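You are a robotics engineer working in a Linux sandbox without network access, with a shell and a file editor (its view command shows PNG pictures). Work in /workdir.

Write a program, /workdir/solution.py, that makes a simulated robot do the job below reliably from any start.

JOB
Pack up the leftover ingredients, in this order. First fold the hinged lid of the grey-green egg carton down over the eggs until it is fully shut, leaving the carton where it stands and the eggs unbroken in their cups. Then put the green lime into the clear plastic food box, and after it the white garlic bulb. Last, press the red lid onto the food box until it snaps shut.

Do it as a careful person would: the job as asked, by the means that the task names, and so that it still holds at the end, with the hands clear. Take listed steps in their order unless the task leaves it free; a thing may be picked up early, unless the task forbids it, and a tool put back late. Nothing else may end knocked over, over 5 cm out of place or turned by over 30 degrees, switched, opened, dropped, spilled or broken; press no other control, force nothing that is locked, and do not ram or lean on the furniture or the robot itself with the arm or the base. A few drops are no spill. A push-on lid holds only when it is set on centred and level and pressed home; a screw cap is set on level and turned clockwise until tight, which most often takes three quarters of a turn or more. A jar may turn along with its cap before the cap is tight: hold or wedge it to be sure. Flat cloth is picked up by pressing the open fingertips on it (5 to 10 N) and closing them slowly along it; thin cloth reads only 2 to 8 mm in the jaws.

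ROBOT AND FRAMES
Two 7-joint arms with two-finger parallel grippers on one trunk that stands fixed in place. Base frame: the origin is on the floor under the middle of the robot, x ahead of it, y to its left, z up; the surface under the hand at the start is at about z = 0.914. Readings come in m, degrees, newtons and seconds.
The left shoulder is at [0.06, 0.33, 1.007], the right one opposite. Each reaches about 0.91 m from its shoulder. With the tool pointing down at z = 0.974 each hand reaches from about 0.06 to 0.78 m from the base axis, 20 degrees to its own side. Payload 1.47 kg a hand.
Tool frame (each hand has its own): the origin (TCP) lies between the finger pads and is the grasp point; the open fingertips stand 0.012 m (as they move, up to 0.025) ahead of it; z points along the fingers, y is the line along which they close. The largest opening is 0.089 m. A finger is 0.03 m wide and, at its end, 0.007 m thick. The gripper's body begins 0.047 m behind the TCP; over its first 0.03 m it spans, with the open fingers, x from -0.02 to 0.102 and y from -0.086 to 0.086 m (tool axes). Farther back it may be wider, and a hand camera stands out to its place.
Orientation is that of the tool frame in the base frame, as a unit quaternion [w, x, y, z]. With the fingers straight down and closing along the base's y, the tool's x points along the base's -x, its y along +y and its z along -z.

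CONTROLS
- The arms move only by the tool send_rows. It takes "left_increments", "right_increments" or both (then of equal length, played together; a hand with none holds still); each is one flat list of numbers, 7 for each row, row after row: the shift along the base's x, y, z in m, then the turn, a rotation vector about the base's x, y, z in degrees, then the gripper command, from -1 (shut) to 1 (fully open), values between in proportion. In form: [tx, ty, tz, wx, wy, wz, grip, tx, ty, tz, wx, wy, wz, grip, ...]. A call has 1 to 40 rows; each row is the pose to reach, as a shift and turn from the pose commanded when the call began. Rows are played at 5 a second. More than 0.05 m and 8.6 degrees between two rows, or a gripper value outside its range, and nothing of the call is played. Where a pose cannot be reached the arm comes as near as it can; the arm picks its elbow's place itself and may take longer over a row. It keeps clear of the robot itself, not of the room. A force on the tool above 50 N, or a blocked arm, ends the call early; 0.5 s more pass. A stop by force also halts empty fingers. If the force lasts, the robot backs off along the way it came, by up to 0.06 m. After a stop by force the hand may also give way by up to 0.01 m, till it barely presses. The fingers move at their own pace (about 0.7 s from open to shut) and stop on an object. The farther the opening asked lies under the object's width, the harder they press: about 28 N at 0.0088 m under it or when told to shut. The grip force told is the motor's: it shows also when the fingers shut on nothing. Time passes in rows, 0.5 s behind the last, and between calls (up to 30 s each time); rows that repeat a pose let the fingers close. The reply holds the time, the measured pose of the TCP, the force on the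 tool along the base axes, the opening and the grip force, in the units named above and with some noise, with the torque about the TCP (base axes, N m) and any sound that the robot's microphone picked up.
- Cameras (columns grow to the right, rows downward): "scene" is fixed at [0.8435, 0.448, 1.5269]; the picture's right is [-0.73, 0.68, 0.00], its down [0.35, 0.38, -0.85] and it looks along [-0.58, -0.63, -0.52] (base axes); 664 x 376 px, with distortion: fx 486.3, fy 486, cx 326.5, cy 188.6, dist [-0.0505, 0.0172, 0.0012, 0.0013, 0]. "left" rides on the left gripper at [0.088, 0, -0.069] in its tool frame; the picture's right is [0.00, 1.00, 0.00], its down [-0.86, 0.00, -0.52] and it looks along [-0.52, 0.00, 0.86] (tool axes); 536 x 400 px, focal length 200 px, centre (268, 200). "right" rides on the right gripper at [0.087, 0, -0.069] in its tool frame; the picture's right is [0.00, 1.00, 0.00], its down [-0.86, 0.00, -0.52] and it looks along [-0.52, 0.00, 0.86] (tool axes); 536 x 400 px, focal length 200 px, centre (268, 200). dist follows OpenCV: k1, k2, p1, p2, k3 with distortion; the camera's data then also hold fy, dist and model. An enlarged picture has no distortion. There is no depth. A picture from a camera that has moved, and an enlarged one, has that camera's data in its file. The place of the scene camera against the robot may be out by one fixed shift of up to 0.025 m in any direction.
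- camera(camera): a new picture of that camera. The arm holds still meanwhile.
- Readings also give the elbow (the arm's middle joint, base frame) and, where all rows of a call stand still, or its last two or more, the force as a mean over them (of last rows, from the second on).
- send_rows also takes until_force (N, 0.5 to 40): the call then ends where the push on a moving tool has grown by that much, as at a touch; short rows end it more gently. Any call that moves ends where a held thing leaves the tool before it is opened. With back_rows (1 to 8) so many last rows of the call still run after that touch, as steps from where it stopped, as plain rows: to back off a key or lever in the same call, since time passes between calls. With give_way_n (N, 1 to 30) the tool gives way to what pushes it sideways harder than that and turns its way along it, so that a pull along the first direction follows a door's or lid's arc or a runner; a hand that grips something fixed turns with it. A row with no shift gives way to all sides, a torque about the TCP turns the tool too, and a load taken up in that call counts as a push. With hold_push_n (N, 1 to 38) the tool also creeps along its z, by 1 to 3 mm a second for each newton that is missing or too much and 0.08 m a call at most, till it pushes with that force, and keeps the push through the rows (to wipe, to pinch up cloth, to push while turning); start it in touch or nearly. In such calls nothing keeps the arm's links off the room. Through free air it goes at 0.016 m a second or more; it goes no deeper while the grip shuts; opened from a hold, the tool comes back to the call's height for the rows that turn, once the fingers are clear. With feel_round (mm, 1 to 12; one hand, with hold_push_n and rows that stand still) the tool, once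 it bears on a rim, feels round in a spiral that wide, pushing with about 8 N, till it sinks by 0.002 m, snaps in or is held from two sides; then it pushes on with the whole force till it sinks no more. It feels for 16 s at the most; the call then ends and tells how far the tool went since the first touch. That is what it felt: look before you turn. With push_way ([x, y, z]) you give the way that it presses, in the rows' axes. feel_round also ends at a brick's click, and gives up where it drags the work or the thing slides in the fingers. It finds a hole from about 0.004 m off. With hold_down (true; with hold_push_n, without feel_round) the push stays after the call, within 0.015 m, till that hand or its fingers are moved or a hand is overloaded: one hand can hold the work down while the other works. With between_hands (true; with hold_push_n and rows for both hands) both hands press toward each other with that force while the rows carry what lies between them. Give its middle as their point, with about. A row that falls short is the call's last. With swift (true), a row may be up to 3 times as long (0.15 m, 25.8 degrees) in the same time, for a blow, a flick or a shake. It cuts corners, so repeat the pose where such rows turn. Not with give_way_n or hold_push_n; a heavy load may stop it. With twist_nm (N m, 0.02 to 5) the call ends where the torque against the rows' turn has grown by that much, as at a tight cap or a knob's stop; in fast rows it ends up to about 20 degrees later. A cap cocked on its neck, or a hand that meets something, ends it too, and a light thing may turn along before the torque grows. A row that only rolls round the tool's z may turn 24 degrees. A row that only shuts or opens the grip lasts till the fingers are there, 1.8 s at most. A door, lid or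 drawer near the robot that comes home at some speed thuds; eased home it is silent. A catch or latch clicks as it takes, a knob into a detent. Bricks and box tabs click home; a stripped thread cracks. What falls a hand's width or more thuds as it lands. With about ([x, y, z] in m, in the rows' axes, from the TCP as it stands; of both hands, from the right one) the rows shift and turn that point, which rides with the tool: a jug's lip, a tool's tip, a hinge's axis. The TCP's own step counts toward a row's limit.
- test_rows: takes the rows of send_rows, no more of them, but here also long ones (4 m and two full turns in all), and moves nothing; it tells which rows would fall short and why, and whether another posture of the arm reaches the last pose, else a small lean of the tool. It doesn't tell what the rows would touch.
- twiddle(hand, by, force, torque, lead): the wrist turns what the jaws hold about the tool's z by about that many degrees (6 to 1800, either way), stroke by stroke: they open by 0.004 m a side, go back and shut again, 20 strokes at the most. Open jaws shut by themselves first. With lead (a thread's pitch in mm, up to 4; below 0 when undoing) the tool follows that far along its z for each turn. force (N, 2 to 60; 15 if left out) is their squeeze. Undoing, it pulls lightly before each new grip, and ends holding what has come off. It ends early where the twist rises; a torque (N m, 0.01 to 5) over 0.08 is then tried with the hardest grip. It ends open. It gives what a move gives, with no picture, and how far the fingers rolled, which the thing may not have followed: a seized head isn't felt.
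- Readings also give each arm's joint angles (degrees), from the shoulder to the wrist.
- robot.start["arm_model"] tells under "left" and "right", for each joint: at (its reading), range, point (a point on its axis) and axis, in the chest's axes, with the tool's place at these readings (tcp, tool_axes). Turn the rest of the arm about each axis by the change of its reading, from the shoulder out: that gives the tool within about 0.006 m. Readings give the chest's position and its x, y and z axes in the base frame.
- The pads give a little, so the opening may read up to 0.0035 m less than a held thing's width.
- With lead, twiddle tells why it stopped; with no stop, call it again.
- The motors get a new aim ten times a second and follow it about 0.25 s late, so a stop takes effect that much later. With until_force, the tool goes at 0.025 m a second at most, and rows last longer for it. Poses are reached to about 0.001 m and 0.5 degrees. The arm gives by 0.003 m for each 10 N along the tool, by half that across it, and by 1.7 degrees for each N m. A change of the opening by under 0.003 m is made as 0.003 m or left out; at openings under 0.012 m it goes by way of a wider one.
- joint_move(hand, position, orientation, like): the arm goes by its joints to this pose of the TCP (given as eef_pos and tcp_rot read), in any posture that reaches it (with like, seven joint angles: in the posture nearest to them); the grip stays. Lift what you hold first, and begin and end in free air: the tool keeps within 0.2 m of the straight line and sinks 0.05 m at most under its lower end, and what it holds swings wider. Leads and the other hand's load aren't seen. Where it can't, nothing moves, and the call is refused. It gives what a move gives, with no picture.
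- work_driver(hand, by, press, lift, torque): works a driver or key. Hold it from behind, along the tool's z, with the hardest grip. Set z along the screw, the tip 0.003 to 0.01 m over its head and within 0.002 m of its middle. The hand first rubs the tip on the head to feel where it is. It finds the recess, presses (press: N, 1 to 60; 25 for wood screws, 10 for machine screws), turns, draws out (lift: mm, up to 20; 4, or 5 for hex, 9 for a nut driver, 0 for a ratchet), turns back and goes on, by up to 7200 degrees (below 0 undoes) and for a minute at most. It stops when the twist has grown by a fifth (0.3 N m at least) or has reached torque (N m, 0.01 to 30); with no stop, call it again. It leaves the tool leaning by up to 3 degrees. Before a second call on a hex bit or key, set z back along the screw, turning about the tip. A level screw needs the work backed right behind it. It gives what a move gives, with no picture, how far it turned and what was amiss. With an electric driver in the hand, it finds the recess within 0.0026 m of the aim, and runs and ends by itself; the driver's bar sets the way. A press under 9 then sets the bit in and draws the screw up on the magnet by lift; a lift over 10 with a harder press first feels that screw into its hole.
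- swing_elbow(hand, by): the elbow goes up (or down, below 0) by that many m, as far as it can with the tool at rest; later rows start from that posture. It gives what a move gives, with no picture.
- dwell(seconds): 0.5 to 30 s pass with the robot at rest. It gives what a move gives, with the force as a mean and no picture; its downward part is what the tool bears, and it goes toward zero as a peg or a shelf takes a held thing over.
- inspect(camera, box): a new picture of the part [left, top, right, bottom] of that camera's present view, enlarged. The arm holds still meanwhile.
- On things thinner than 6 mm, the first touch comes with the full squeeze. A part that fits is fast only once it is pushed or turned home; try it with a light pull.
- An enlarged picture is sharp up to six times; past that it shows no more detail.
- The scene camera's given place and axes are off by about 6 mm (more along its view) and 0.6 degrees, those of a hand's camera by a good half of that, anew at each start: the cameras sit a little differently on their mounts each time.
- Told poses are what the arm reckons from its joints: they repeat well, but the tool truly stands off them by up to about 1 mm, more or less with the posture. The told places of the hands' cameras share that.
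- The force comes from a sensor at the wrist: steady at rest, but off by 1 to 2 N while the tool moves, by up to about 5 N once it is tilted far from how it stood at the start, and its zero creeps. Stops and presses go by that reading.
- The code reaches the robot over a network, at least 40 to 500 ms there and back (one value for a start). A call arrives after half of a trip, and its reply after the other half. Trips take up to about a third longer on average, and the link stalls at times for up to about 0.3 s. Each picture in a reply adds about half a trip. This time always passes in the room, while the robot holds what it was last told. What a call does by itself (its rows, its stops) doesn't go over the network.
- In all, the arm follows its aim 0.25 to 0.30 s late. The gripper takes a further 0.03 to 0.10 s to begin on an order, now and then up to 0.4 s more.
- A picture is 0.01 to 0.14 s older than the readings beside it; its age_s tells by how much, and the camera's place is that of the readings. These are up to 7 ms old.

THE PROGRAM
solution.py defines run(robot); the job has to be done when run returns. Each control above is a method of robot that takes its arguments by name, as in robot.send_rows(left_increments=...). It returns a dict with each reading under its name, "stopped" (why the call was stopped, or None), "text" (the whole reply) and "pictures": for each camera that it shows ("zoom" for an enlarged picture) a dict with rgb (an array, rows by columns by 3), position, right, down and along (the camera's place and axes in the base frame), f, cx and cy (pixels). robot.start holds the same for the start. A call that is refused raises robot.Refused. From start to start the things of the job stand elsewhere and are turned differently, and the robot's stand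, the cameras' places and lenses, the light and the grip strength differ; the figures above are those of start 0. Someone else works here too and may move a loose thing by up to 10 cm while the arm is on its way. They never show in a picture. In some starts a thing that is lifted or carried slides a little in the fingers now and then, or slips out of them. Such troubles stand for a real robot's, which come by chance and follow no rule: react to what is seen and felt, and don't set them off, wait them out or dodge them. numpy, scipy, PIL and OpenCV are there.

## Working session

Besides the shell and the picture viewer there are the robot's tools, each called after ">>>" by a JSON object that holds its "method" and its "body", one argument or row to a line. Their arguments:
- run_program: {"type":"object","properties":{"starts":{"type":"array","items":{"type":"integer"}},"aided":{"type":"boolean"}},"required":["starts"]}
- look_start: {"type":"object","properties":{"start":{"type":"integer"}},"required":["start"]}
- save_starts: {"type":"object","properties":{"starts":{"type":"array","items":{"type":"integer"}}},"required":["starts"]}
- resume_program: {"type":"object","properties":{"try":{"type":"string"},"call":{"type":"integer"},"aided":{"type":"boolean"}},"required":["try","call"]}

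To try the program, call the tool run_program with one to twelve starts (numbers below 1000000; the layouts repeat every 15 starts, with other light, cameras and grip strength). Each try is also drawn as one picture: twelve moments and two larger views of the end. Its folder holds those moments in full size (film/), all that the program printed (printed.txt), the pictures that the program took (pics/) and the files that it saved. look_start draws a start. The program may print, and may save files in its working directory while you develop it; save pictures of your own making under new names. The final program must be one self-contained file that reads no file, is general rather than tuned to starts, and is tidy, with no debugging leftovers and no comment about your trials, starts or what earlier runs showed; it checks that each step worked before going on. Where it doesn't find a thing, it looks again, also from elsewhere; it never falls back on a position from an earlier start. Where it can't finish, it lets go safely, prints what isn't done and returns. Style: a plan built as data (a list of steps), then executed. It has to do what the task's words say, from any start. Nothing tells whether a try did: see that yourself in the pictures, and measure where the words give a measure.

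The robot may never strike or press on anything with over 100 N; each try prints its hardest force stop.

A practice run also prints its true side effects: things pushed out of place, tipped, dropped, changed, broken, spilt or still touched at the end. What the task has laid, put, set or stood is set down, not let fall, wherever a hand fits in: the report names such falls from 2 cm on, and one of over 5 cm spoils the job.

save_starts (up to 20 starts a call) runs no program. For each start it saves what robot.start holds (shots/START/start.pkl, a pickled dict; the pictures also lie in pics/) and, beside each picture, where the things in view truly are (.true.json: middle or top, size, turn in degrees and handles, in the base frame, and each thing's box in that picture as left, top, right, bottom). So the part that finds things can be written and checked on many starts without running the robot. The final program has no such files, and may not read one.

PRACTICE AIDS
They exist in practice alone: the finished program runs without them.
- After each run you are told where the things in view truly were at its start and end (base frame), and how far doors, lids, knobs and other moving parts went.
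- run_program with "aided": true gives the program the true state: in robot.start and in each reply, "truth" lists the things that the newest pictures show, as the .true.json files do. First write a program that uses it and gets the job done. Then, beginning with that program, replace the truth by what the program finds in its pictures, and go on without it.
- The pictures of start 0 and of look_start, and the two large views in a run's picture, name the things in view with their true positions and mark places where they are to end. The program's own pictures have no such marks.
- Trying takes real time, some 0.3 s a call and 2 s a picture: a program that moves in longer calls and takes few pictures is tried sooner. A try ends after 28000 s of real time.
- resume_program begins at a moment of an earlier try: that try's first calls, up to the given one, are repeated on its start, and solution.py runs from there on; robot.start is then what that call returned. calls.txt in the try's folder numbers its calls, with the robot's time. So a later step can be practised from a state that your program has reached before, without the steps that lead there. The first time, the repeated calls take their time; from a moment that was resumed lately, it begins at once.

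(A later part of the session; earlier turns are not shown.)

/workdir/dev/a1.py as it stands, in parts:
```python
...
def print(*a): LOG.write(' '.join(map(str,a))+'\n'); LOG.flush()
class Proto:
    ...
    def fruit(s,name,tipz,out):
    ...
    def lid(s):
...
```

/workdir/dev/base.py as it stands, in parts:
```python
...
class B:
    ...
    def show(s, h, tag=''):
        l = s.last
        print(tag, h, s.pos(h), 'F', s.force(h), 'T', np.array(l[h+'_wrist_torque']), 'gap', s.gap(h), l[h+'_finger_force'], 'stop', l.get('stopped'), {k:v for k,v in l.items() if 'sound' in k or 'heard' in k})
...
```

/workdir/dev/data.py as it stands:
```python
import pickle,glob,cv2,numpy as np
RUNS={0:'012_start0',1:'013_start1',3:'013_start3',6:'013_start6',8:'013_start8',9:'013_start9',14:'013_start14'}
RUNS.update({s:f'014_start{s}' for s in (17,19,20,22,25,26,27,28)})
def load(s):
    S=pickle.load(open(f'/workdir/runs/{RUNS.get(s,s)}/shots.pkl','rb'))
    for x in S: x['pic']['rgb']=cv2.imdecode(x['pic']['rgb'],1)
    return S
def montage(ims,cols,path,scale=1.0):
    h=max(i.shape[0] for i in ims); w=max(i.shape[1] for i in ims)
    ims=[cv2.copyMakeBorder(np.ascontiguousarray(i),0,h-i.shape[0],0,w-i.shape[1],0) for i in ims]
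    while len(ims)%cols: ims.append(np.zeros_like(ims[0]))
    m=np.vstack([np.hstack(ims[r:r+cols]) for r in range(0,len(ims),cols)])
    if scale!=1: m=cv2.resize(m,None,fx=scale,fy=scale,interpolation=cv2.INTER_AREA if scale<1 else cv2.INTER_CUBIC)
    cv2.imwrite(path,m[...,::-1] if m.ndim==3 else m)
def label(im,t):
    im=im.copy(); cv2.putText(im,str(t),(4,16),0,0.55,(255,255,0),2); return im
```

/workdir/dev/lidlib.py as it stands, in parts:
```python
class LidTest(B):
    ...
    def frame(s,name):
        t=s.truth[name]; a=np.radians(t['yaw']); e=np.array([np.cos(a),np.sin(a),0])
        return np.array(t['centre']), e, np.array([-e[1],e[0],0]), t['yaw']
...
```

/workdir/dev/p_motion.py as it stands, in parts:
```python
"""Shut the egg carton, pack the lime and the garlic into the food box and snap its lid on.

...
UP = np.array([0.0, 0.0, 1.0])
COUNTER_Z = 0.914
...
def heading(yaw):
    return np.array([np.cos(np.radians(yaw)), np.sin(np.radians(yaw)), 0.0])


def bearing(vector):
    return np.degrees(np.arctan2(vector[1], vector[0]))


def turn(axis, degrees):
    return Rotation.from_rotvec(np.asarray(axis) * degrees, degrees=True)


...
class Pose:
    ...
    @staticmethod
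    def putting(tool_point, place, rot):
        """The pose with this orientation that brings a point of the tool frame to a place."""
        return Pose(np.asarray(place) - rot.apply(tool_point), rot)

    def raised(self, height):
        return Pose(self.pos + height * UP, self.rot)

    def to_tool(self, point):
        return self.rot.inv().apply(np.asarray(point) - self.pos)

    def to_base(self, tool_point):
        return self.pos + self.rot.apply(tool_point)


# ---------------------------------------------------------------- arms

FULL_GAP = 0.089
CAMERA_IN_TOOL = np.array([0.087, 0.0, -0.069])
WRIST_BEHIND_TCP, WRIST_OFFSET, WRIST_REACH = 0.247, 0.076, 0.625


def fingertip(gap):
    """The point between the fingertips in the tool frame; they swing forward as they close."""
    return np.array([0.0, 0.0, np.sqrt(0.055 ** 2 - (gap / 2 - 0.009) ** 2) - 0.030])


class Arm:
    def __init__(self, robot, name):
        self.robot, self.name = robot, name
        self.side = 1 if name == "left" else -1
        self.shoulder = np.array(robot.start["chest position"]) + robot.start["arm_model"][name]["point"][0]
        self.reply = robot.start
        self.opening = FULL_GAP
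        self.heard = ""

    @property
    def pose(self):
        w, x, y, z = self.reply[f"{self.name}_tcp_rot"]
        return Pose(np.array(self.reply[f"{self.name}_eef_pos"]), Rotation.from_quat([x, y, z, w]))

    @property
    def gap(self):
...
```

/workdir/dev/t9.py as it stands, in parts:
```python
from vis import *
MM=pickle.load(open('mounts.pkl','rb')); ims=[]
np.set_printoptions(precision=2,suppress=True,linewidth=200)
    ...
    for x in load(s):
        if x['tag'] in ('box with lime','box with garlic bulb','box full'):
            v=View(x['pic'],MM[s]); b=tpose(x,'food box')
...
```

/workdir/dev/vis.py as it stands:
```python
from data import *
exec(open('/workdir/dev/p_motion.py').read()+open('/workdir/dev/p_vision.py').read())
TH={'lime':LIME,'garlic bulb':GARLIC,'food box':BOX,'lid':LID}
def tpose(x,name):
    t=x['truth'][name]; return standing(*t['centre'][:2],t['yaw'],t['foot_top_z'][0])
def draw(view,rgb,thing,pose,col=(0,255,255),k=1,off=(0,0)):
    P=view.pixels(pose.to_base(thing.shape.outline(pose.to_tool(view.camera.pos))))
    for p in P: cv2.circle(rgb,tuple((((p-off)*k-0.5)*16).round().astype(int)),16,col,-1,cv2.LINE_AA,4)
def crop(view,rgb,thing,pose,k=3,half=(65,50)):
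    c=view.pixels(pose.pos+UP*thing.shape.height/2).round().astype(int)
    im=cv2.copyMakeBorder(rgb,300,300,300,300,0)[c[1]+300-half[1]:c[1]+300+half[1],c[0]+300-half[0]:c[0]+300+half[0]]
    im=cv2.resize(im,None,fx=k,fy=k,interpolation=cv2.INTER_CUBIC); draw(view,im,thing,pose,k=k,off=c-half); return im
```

```bash
cd /workdir/dev && python3 - <<'EOF'
s=open('p_motion.py').read()
a=s.index("    def raised(self, height):"); b=s.index("# ---------------------------------------------------------------- arms")
s=s[:a]+'''    def raised(self, height):
        return Pose(self.pos + height * UP, self.rot)

    def nudged(self, shift, radians=(0, 0, 0)):
        """This pose, shifted along and turned about its own axes."""
        return self @ Pose(np.asarray(shift, float), Rotation.from_rotvec(radians))

    def to_own(self, point):
        return self.rot.inv().apply(np.asarray(point) - self.pos)

    def to_base(self, own_point):
        return self.pos + self.rot.apply(own_point)

    def __matmul__(self, other):
        return Pose(self.to_base(other.pos), self.rot * other.rot)

    def inverse(self):
        return Pose(self.to_own(np.zeros(3)), self.rot.inv())

    @property
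    def yaw(self):
        return bearing(self.rot.apply([1, 0, 0]))

    @property
    def tilt(self):
        return np.degrees(np.arccos(min(1.0, abs(self.rot.apply(UP)[2]))))


def standing(x, y, yaw, z=COUNTER_Z):
    return Pose(np.array([x, y, z]), turn(UP, yaw))


def apart(one, other):
    return np.linalg.norm(one.pos - other.pos)


'''+s[b:]
s=s.replace('''    def putting(tool_point, place, rot):
        """The pose with this orientation that brings a point of the tool frame to a place."""
        return Pose(np.asarray(place) - rot.apply(tool_point), rot)''','''    def putting(own_point, place, rot):
        """The pose with this orientation that brings a point of its own frame to a place."""
        return Pose(np.asarray(place) - rot.apply(own_point), rot)''')
open('p_motion.py','w').write(s)
EOF
cat > p_vision.py <<'EOF'


# ---------------------------------------------------------------- the things

class Shape:
    """A solid as a stack of level rounded rectangles, with stations spread round its outline.

    A ring is (height, half length, half width, corner radius). The origin lies in the middle of
    the solid's foot and x runs along its length.
    """

    def __init__(self, rings, stations, stretch=1.0):
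        z, length, width, radius = np.array(rings, float).T[:, :, None]
        self.height, self.half_length, self.half_width = z.max(), stretch * length.max(), width.max()
        widest = np.argmax(width)
        arc = np.pi / 2 * radius[widest, 0]
        side, end = (2 * (half - radius)[widest, 0] + 1e-9 for half in (length, width))
        way = np.cumsum([0] + [arc, side, arc, end] * 2)
        at = (np.arange(stations) + 0.5) / stations * way[-1]
        angle = np.interp(at, way, np.radians([0, 90, 90, 180, 180, 270, 270, 360, 360]))
        along = np.interp(at, way, [1, 1, -1, -1, -1, -1, 1, 1, 1])
        across = np.interp(at, way, [1, 1, 1, 1, -1, -1, -1, -1, 1])
        self.normals = np.c_[np.cos(angle), stretch * np.sin(angle), np.zeros(stations)]
        self.normals /= np.linalg.norm(self.normals, axis=1, keepdims=True)
        self.points = np.stack([stretch * (along * (length - radius) + radius * np.cos(angle)),
                                across * (width - radius) + radius * np.sin(angle),
                                z * np.ones(stations)], axis=-1)
        self.support = np.sum(self.points * self.normals, axis=-1)

    def outline(self, eye):
        """At each station, the point of the ring that stands out most from `eye` (own frame, one or many)."""
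        eye = np.asarray(eye)[..., None, :]
        stands_out = (self.support - eye @ self.normals.T) / (eye[..., 2:] - self.points[..., 2])
        return self.points[np.argmax(stands_out, axis=-2), np.arange(len(self.normals))]

    def reach(self, angle):
        """How far a fruit of this shape extends from its middle, at that angle to its length."""
        return np.hypot(*(heading(angle)[:2] * (self.half_length, self.half_width)))


def ball(radius, waist, stretch=1.0):
    """A rounded fruit that is widest at the height `waist`."""
    angles = np.radians(np.arange(-40, 80, 20))
    return Shape([(waist + 0.023 * np.sin(a), *[radius * np.cos(a)] * 3) for a in angles], 36, stretch)


@dataclass(eq=False)
class Thing:
    """`tint` is its colour as an offset from the counter's; `purity` is how far a hue may stray from that."""
    name: str
    shape: Shape
    tint: tuple
    purity: float = np.inf


LIME = Thing("lime", ball(0.0237, 0.021, 1.17), (-0.24, 0.55), 0.5)
GARLIC = Thing("garlic bulb", ball(0.0275, 0.015), (-0.11, -0.24))
BOX = Thing("food box", Shape([(0.002, 0.066, 0.031, 0.015), (0.056, 0.081, 0.045, 0.026)], 72), (-0.08, -0.18))
LID = Thing("red lid", Shape([(0.002, 0.083, 0.0487, 0.032), (0.012, 0.0845, 0.0487, 0.03)], 72), (0.7, -0.29), 0.6)

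BOX_FLOOR, BOX_RIM, BOX_INSIDE = 0.004, 0.061, (0.074, 0.037)
LID_SEAT = 0.0525

CARTON_HINGE, CARTON_LID_DEPTH, CARTON_TOP = np.array([0.0, 0.053, 0.035]), 0.036, 0.070


def corners(half_length, near, far, z):
    return [(x, y, z) for x in (-half_length, half_length) for y in (near, far)]


CARTON_TRAY = corners(0.068, -0.043, 0.043, 0.0) + corners(0.078, -0.053, 0.053, 0.034)
CARTON_LID = corners(0.075, 0.002, 0.104, 0.0) + corners(0.066, 0.010, 0.096, CARTON_LID_DEPTH)


def on_carton_lid(angle, points):
    """Points of the carton's frame, given as: along the hinge, out from it, above the plane of the lid's rim."""
    return CARTON_HINGE + turn([-1, 0, 0], angle).apply(np.multiply(points, (1, -1, 1)))


# ---------------------------------------------------------------- pictures

class View:
    """A picture of a hand camera. Colours are taken as log ratios, relative to the counter's own."""

    def __init__(self, picture, mount):
        axes = np.array([picture["right"], picture["down"], picture["along"]]).T
        self.told = Pose(np.array(picture["position"]), Rotation.from_matrix(axes))
        self.camera = self.told.nudged(mount[:3], mount[3:])
        self.focal, self.centre = picture["f"], np.array([picture["cx"], picture["cy"]])
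        logs = np.log(cv2.GaussianBlur(picture["rgb"].astype(np.float32), (0, 0), 0.7) + 8)
        self.brightness = logs.max(axis=-1)
        self.lit = self.brightness > np.percentile(self.brightness, 80) - 0.9
        colour = logs[..., :2] - logs[..., 1:]
        tan = (np.abs(colour - (0.25, 0.45)) < (0.17, 0.22)).all(axis=-1)
        tan &= self.brightness > np.median(self.brightness)
        self.colour = colour - np.median(colour[tan] if tan.any() else colour.reshape(-1, 2), axis=0)

    def sharp_edges(self):
        """A mask of them; the bare counter has none, not even in its glare and shadows."""
        layers = np.dstack([self.brightness, 1.5 * self.colour])
        detail = cv2.GaussianBlur(layers, (0, 0), 0.8) - cv2.GaussianBlur(layers, (0, 0), 2.5)
        return cv2.medianBlur((np.linalg.norm(detail, axis=-1) > 0.03).astype(np.uint8), 3)

    def likeness(self, thing):
        """Per pixel: 0 for the counter's colour, 1 for the thing's."""
        tint = np.array(thing.tint) / np.dot(thing.tint, thing.tint)
        share, stray = self.colour @ tint, self.colour @ (tint[1], -tint[0])
        return (np.clip(share, 0, 1.2) * np.clip(2 - np.abs(stray) / thing.purity, 0, 1)).astype(np.float32)

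    def pixels(self, points):
        local = (points - self.camera.pos) @ self.camera.rot.as_matrix()
        return self.centre + self.focal * local[..., :2] / np.maximum(local[..., 2:], 1e-3)

    def rays(self, points):
        """Directions in the camera's frame."""
        return self.camera.to_own(points)

    def read(self, image, points):
        """The image where a 2-D array of base-frame points shows in it; NaN outside the picture."""
        where = self.pixels(points).astype(np.float32) - 0.5
        return cv2.remap(image.astype(np.float32, copy=False), where, None, cv2.INTER_LINEAR, borderValue=np.nan)


@dataclass
class Edges:
    """Where a view shows a shape's outline: a camera ray, a model point and a normal for each station found."""
    rays: np.ndarray
    points: np.ndarray
    normals: np.ndarray
    contrast: np.ndarray

    def misfit(self, camera, pose):
        """How far each edge lies outside the outline of the shape at that pose."""
        eye, rays = pose.to_own(camera.pos), (pose.rot.inv() * camera.rot).apply(self.rays)
        hits = eye + rays * ((self.points[:, 2] - eye[2]) / rays[:, 2])[:, None]
        return np.sum((hits - self.points) * self.normals, axis=1)


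@dataclass
class Fit:
    """A thing's pose in a picture, and the share of its outline that bears it out."""
    pose: Pose = None
    share: float = 0.0


def best(fits):
    return max(fits, key=lambda fit: fit.share, default=Fit())


def trace(view, likeness, shape, pose, reach):
    """Find the sharpest drop in likeness within `reach` of each station of the outline."""
    points = shape.outline(pose.to_own(view.camera.pos))
    start, outward = pose.to_base(points), pose.rot.apply(shape.normals)
    step = 0.5 * max(view.camera.to_own(pose.pos)[2], 0.05) / view.focal
    half = int(np.ceil(reach / step)) + 2
    offsets = step * np.arange(-half - 3, half + 4)
    profiles = view.read(likeness, start[:, None] + offsets[:, None] * outward[:, None])
    drops = np.nan_to_num(profiles[:, :-6] - profiles[:, 6:])
    at = 1 + np.argmax(drops[:, 1:-1], axis=1)
    before, peak, after = (drops[np.arange(len(at)), at + k] for k in (-1, 0, 1))
    found = (peak > 0.25) & (peak >= before) & (peak > after)
    offset = step * (at - half + 0.5 * (after - before) / np.maximum(2 * peak - before - after, 1e-6))
    rays = view.camera.to_own(start + offset[:, None] * outward)
    return Edges(rays[found], points[found], shape.normals[found], peak[found])


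LEVEL, FREE = [0, 1, 5], [0, 1, 2, 3, 4, 5]


def settle(view, thing, pose, freedom=LEVEL, reaches=(0.012, 0.006, 0.003)):
    """Fit the thing's outline to the picture, starting from a pose nearby."""
    likeness = view.likeness(thing)
    for reach in reaches:
        edges, start = trace(view, likeness, thing.shape, pose, reach), pose
        if len(edges.rays) < 8:
            return Fit(pose)

        def moved(values):
            change = np.zeros(6)
            change[freedom] = values
            return start.nudged(change[:3], 20 * change[3:])

        pose = moved(least_squares(lambda values: np.r_[edges.misfit(view.camera, moved(values)), 0.05 * values],
                                   np.zeros(len(freedom)), loss="cauchy", f_scale=reach / 4, x_scale=0.01,
                                   gtol=None, ftol=1e-3, xtol=1e-3, max_nfev=12).x)
    tolerance = 0.002 + apart(pose, view.camera) / view.focal
    closeness = np.exp(-(edges.misfit(view.camera, pose) / tolerance) ** 2)
    return Fit(pose, closeness @ np.minimum(edges.contrast / 0.5, 1) / len(thing.shape.normals))


def grid_round(middle, span, step, z):
    axes = [np.arange(m - s, m + s + 1e-6, step) for m, s in zip(middle, span)]
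    return np.stack(np.meshgrid(*axes, [z]), axis=-1).reshape(-1, 3)


def search(view, thing, middle, span, z=COUNTER_Z, taken=()):
    """The best fit of the thing standing at height z within `span` (x, y) of `middle`, off the `taken` poses."""
    likeness, shape, step = view.likeness(thing), thing.shape, 0.008
    spots = grid_round(middle, span, step, z)
    promising = view.read(cv2.blur(likeness * view.lit, (9, 9)), spots[:, None] + shape.height / 2 * UP)[:, 0] > 0.3
    for pose in taken:
        promising &= (np.abs(pose.to_own(spots)[:, :2]) > (0.085, 0.05)).any(axis=1)
    spots, candidates, starts = spots[promising], [], []
    for yaw in range(0, 180, 10 if shape.half_length > 0.05 else 45) if len(spots) else ():
        axes = turn(UP, yaw).as_matrix()
        points = spots[:, None] + shape.outline((view.camera.pos - spots) @ axes)[:, ::2] @ axes.T
        outward = 0.7 * step * shape.normals[::2] @ axes.T
        drops = np.nan_to_num(view.read(likeness, points - outward) - view.read(likeness, points + outward))
        scores = np.clip(drops, -0.3, 0.7).mean(axis=1)
        candidates += [(scores[i], *spots[i, :2], yaw) for i in np.argsort(-scores)[:30]]
    for _, x, y, yaw in sorted(candidates, reverse=True):
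        if len(starts) < 5 and all(np.hypot(x - other.pos[0], y - other.pos[1]) > 0.01 for other in starts):
            starts.append(standing(x, y, yaw, z))
    return best(settle(view, thing, start) for start in starts)


def lid_in(view, middle, span):
    """The lid in any attitude: it may lie on the counter or on the box, or lean on it."""
    rough = best(search(view, LID, middle, span, COUNTER_Z + z) for z in (0.0, 0.025, LID_SEAT))
    if rough.pose is None:
        return rough
    tilts = [(0, 0)] + [(0.7, 0), (-0.7, 0), (0, 0.35), (0, -0.35)] * int(rough.share < 0.85)
    fit = best(settle(view, LID, rough.pose.nudged([0, 0, 0], [*tilt, 0]), FREE, (0.03, 0.02, 0.012, 0.006, 0.003))
               for tilt in tilts)
    if abs(fit.pose.pos[2] - COUNTER_Z) < 0.008 and fit.pose.tilt < 6:
        return Fit(settle(view, LID, standing(*fit.pose.pos[:2], fit.pose.yaw)).pose, fit.share)
    return fit


def ribs(view, spots):
    """How clearly the grooves of a garlic bulb radiate from above each of these spots."""
    round_ = np.array([heading(angle) for angle in range(0, 360, 6)])
    rings = np.array([view.read(view.brightness, spots[:, None] + radius * round_ + z * UP)
                      for radius, z in ((0.012, 0.036), (0.016, 0.033), (0.020, 0.029))])
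    grooves = np.nan_to_num(rings - (np.roll(rings, 2, axis=2) + np.roll(rings, -2, axis=2)) / 2)
    shared = np.mean(grooves * np.roll(grooves, 1, axis=0), axis=0)
    sectors = (np.sign(shared) * np.sqrt(np.abs(shared))).reshape(len(spots), 6, -1).mean(axis=2)
    return np.sort(sectors, axis=1)[:, :4].mean(axis=1)


def contents(view, box):
    """The fruit that a view from above shows in the box, with their poses in the box's frame."""
    found, spots = {}, grid_round((0, 0), (0.05, 0.012), 0.002, BOX_FLOOR)
    lime = search(view, LIME, box.pos, (0.06, 0.06), COUNTER_Z + BOX_FLOOR)
    if lime.share > 0.5 and (np.abs(box.to_own(lime.pose.pos)[:2]) < BOX_INSIDE).all():
        found[LIME] = box.inverse() @ lime.pose
        spots = spots[np.linalg.norm(spots - found[LIME].pos, axis=1) > 0.035]
    ribbed = ribs(view, box.to_base(spots))
    if ribbed.max() > 0.011:
        found[GARLIC] = Pose(spots[np.argmax(ribbed)], Rotation.identity())
    return found


def room_round(view, fruit):
    """For each 5 degrees of bearing, how far from the fruit's middle the counter is bare."""
    radii = np.arange(0.038, 0.076, 0.002)
    rays = np.array([heading(angle) for angle in range(0, 360, 5)])[:, None] * radii[:, None]
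    blocked = view.read(view.sharp_edges(), fruit.pos + 0.018 * UP + rays) > 0.5
    return np.where(blocked, radii, radii[-1]).min(axis=1)


def carton_in(views, middle, span, near=None):
    """The carton's pose and its lid's angle, by the best overlap of its two halves with its colours.

    With `near` (pose, angle) only that estimate is refined. None if the carton doesn't show.
    """
    votes = []
    for view in views:
        redder, yellower = np.moveaxis(cv2.GaussianBlur(view.colour, (0, 0), 1.0), -1, 0)
        pulp = (0.11 * yellower - 0.24 * redder > 0.014) & (np.abs(yellower + 0.2) < 0.1) & (redder < -0.12)
        pulp = cv2.medianBlur((pulp & view.lit).astype(np.uint8), 5)
        solid = cv2.dilate(view.sharp_edges() | (np.hypot(redder, yellower) > 0.2), np.ones((7, 7)))
        solid = cv2.erode(solid, np.ones((11, 11))) & cv2.dilate(pulp, np.ones((91, 91)))
        votes.append(np.select([pulp > 0, solid > 0], [1.0, 0.7], -1.0).astype(np.float32))

    def overlap(values):
        """The votes under the carton's image, and that image's area."""
        pose, total = standing(*values[:3]), np.zeros(2)
        parts = [pose.to_base(CARTON_TRAY), pose.to_base(on_carton_lid(np.clip(values[3], 0, 150), CARTON_LID))]
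        for view, vote in zip(views, votes):
            mask = np.zeros(vote.shape, np.uint8)
            for part in parts:
                cv2.fillConvexPoly(mask, cv2.convexHull((16 * view.pixels(part) - 8).astype(np.int32)), 1, shift=4)
            total += np.array([cv2.mean(vote, mask)[0], 1]) * cv2.countNonZero(mask)
        return total

    def refine(start, rounds):
        simplex = start + np.vstack([np.zeros(4), np.diag([0.015, 0.015, 12, 15])])
        return minimize(lambda values: -overlap(values)[0], start, method="Nelder-Mead",
                        options=dict(initial_simplex=simplex, maxfev=rounds))

    if near:
        starts = [np.array([*near[0].pos[:2], near[0].yaw, near[1]])]
    else:
        spots = grid_round(middle, span, 0.01, COUNTER_Z + 0.05)
        density = np.nan_to_num(views[-1].read(cv2.blur((votes[-1] == 1) * 1.0, (51, 51)), spots[:, None]))
        x, y, _ = spots[np.argmax(density)]
        rough = [refine(np.array([x, y, yaw, angle]), 70) for yaw in range(0, 360, 45) for angle in (5, 80)]
        starts = [result.x for result in sorted(rough, key=lambda result: result.fun)[:4]]
    values = min((refine(start, 200) for start in starts), key=lambda result: result.fun).x
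    score, area = overlap(values)
    return (standing(*values[:3]), np.clip(values[3], 0, 150)) if score > 0.55 * area else None


def calibrate(views, lid):
    """How the camera truly sits on its mount, from views all round the lid; also the misfit that is left."""
    poses = [settle(view, LID, lid, FREE, (0.02, 0.012, 0.006, 0.003)).pose for view in views]
    traces = [trace(view, view.likeness(LID), LID.shape, pose, 0.002) for view, pose in zip(views, poses)]
    if min(len(edges.rays) for edges in traces) < 45:
        return np.zeros(6), np.inf
    usual = np.array([0.0035, 0.0035, 0.0035, 0.007, 0.007, 0.007])

    def misfits(values):
        pose = lid.nudged([*values[6:8], 0], [0, 0, values[8]])
        gaps = np.concatenate([edges.misfit(view.told.nudged(values[:3], values[3:6]), pose)
                               for view, edges in zip(views, traces)])
        return np.r_[gaps / (1 + (gaps / 0.0005) ** 2) ** 0.25, 0.0005 * values[:6] / usual]

    result = least_squares(misfits, np.zeros(9), x_scale=0.005)
    return result.x[:6], np.median(np.abs(result.fun))
EOF
python3 - <<'EOF'
s=open('p_vision.py').read()
a=s.index("    def rays(self, points):"); b=s.index("    def read(self")
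open('p_vision.py','w').write(s[:a]+s[b:])
s=open('vis.py').read().replace('to_tool','to_own'); open('vis.py','w').write(s)
EOF
cat > t13.py <<'EOF'
from vis import *
import time
np.set_printoptions(precision=1,suppress=True,linewidth=200)
MM={}
for s in RUNS:
    S=load(s); X=[x for x in S if x['tag']=='lid']; V=[View(x['pic'],np.zeros(6)) for x in X]
    t0=time.time(); f=lid_in(V[2],tpose(X[0],'lid').pos,(0.14,0.14)); t1=time.time()-t0
    m,r=calibrate(V,standing(*f.pose.pos[:2],f.pose.yaw)); MM[s]=m; out='%2d %.2f %.1fs %s %.2f'%(s,f.share,t1,m*1e3,r*1e3)
    for x in S:
        if x['tag']=='lid on':
            v=View(x['pic'],m); t=x['truth']['lid']; f=lid_in(v,np.array(t['centre'])+0.01,(0.14,0.14))
            out+=' | %.2f e %s z %.1f tilt %.1f/%d'%(f.share,(f.pose.to_base([0,0,0.0085])-t['centre'])*1e3,(f.pose.pos[2]-COUNTER_Z-LID_SEAT)*1e3,f.pose.tilt,t['tilt'])
    print(out)
    out='      '
    for x in S:
        if x['tag'] in ('box with lime','box with garlic bulb','box full'):
            v=View(x['pic'],m); f=search(v,BOX,tpose(x,'food box').pos+0.01,(0.14,0.14)); out+=' | %.2f %s'%(f.share,{k.name[0]:(p.pos[:2]*1e3) for k,p in contents(v,f.pose).items()})
    V=[View(x['pic'],np.zeros(6)) for x in S[:2]]; t=tpose(S[1],'egg box'); p,a=carton_in(V,t.pos,(0.1,0.1)); out+=' carton %s %.0f %.0f'%((p.pos-t.pos)[:2]*1e3,p.yaw,a)
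    print(out.replace('array',''))
pickle.dump(MM,open('mounts.pkl','wb'))
EOF
python3 t13.py
```

```text
 0 0.99 0.3s [ 2.7 -0.8 11.1  1.9 -0.2 -1.7] 0.12 | 0.97 e [ 0.7  0.8 -0.5] z -0.5 tilt 0.7/0
       | 0.92 {} | 0.92 {'l': ([-37.1,   1.1])} | 0.88 {'l': ([-41.9,   0.8]), 'g': ([28., -2.])} carton [ 0.4 -1.8] -91 70
 1 0.99 0.3s [ 1.5 -0.2  6.8  3.8  3.4  2.5] 0.14 | 0.98 e [-0.4  0.9 -0.6] z -0.6 tilt 0.6/0 | 0.98 e [-0.6  0.1  0.2] z -1.8 tilt 0.4/0
       | 0.65 {} | 0.62 {'l': ([-35. ,  -5.3])} | 0.63 {'l': ([-41.3,  -4.1]), 'g': ([36.,  0.])} carton [-1.8 -4.5] -90 76
 3 0.99 0.3s [ 2.8 -2.2  9.2 -6.3  1.5 -4.5] 0.15 | 0.99 e [-0.6 -1.8 -0.1] z -0.1 tilt 1.2/0
       | 0.97 {} | 0.97 {'l': ([-38.6,   2.2])} | 0.95 {'l': ([-38.7,   2.4]), 'g': ([34.,  2.])} carton [-0.2 -0.8] -90 73
 6 0.99 0.3s [-0.5 -4.1  4.4 -5.5  2.5 -1.3] 0.15 | 0.99 e [-0.1  0.  -0.3] z -0.3 tilt 1.0/0 | 0.99 e [-0.2 -0.   0.4] z -1.6 tilt 0.9/0
       | 0.99 {} | 0.99 {'l': ([-37. ,   0.6])} | 0.99 {'l': ([-41.9,   0.3]), 'g': ([28.,  4.])} carton [ 4.8 -4.4] -91 72
 8 1.00 0.3s [ 5.8  0.7  6.7 -1.   6.4  1.3] 0.14
       carton [-0.3 -1. ] -90 75
 9 0.97 0.2s [ 2.   3.5  1.  -7.7 -9.1 -4.9] 0.47 | 0.99 e [-0.1  0.8 -2.1] z -2.1 tilt 1.7/0 | 0.99 e [-0.6  0.7 -0.9] z -2.9 tilt 2.0/0
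       | 0.95 {} | 0.92 {'l': ([-36.2,   1.4])} | 0.95 {'l': ([-42.4,   1.4]), 'g': ([28., -4.])} carton [-1.4  0.2] -91 74
14 1.00 0.2s [ 2.  -0.3  0.4  3.8  5.9  2.5] 0.13 | 0.97 e [ 0.5 -1.7 -1.2] z -1.2 tilt 0.8/0
       | 0.90 {} | 0.92 {'l': ([40.5,  0.3])} | 0.91 {'l': ([42.3, -1.4]), 'g': ([-28.,  -2.])} carton [ 1.9 -7.2] -91 72
17 0.96 0.2s [-2.1  0.2  1.2 -2.9 -1.  -3.3] 0.16 | 0.98 e [-0.2  0.5 -0.2] z -0.2 tilt 1.8/0 | 0.98 e [-0.5  0.9  1.4] z -0.6 tilt 1.9/0
       | 0.75 {} | 0.75 {'l': ([-28.6,   6.3])} | 0.73 {'l': ([-47.1,   2.5]), 'g': ([34.,  4.])} carton [-4.6 -0.7] -90 75
19 0.98 0.2s [ 0.6  1.7  3.  -6.5  7.5  0.5] 0.16 | 0.79 e [-2.5  1.   1.5] z -16.0 tilt 44.9/47 | 0.84 e [-1.4 -0.   0.5] z -17.1 tilt 43.4/46
       | 0.98 {} | 0.98 {'l': ([-39.6,  -1.2])} | 0.98 {'l': ([-42.3,  -1.2]), 'g': ([34.,  0.])} carton [ 0.2 -1.4] -91 76
20 0.99 0.3s [ 3.6  3.5  8.4  2.7 -2.7 -0.5] 0.14 | 0.98 e [-1.   0.5 -0.5] z -0.5 tilt 0.8/0 | 0.98 e [-1.1  0.8  0.3] z -1.7 tilt 0.8/0
       | 0.95 {} | 0.87 {'l': ([-34.7,  -6.5])} | 0.89 {'l': ([-42.3,  -6.4]), 'g': ([28., -2.])} carton [-5.1 -4.8] -91 75
22 1.00 0.2s [-1.8 -2.5 -3.8 -8.1 -5.  -0.3] 0.14 | 0.99 e [-0.3  0.1 -0.1] z 6.0 tilt 5.2/5 | 0.98 e [-0.3  0.4 -0.2] z -0.2 tilt 0.8/0
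       | 0.80 {} | 0.83 {'l': ([-27.9,   6. ])} | 0.78 {'l': ([-47.2,   0.4]), 'g': ([34., -2.])} carton [ 0.6 -0.9] -90 76
25 0.99 0.3s [ 0.5  0.4  4.8 -0.3  6.4 -1.2] 0.15 | 0.99 e [-0.5 -0.2 -0. ] z -0.0 tilt 0.6/0 | 0.99 e [-0.2 -0.   0.7] z -1.3 tilt 0.8/0
       | 0.80 {} | 0.81 {'l': ([29. , -6.7])} | 0.78 {'l': ([47.2, -1. ]), 'g': ([-30.,   2.])} carton [ 0.1 -2.5] -91 75
26 0.99 0.2s [ 0.5 -2.8 -0.6 -0.4 -4.4  0.8] 0.14 | 0.99 e [ 0.3  0.7 -0.1] z -0.1 tilt 0.4/0 | 0.98 e [0.3 0.9 0.7] z -1.3 tilt 0.3/0
       | 0.88 {} | 0.89 {'l': ([31.8,  5. ])} | 0.86 {'l': ([45.4,  2.1]), 'g': ([-28.,   2.])} carton [-5.1  2.4] -90 75
27 1.00 0.2s [ 2.1 -1.5 -2.  -7.2 -0.2 -0.1] 0.14 | 0.98 e [-1.3  1.2 -0.6] z -0.6 tilt 0.5/0 | 0.98 e [-1.8  1.   0.4] z -1.6 tilt 0.5/0
       | 0.95 {} | 0.95 {'l': ([28.3, -6.7])} | 0.96 {'l': ([46.5, -1.3]), 'g': ([-34.,   2.])} carton [-1.2 -0.7] -90 75
28 1.00 0.2s [-0.6 -2.9 -3.7 -4.1  9.3  1.9] 0.13
       | 0.92 {} | 0.92 {'l': ([-37.4,   0.7])} | 0.92 {'l': ([-44.7,   0.2]), 'g': ([28., -8.])} carton [-1.3  1.4] -90 76
```

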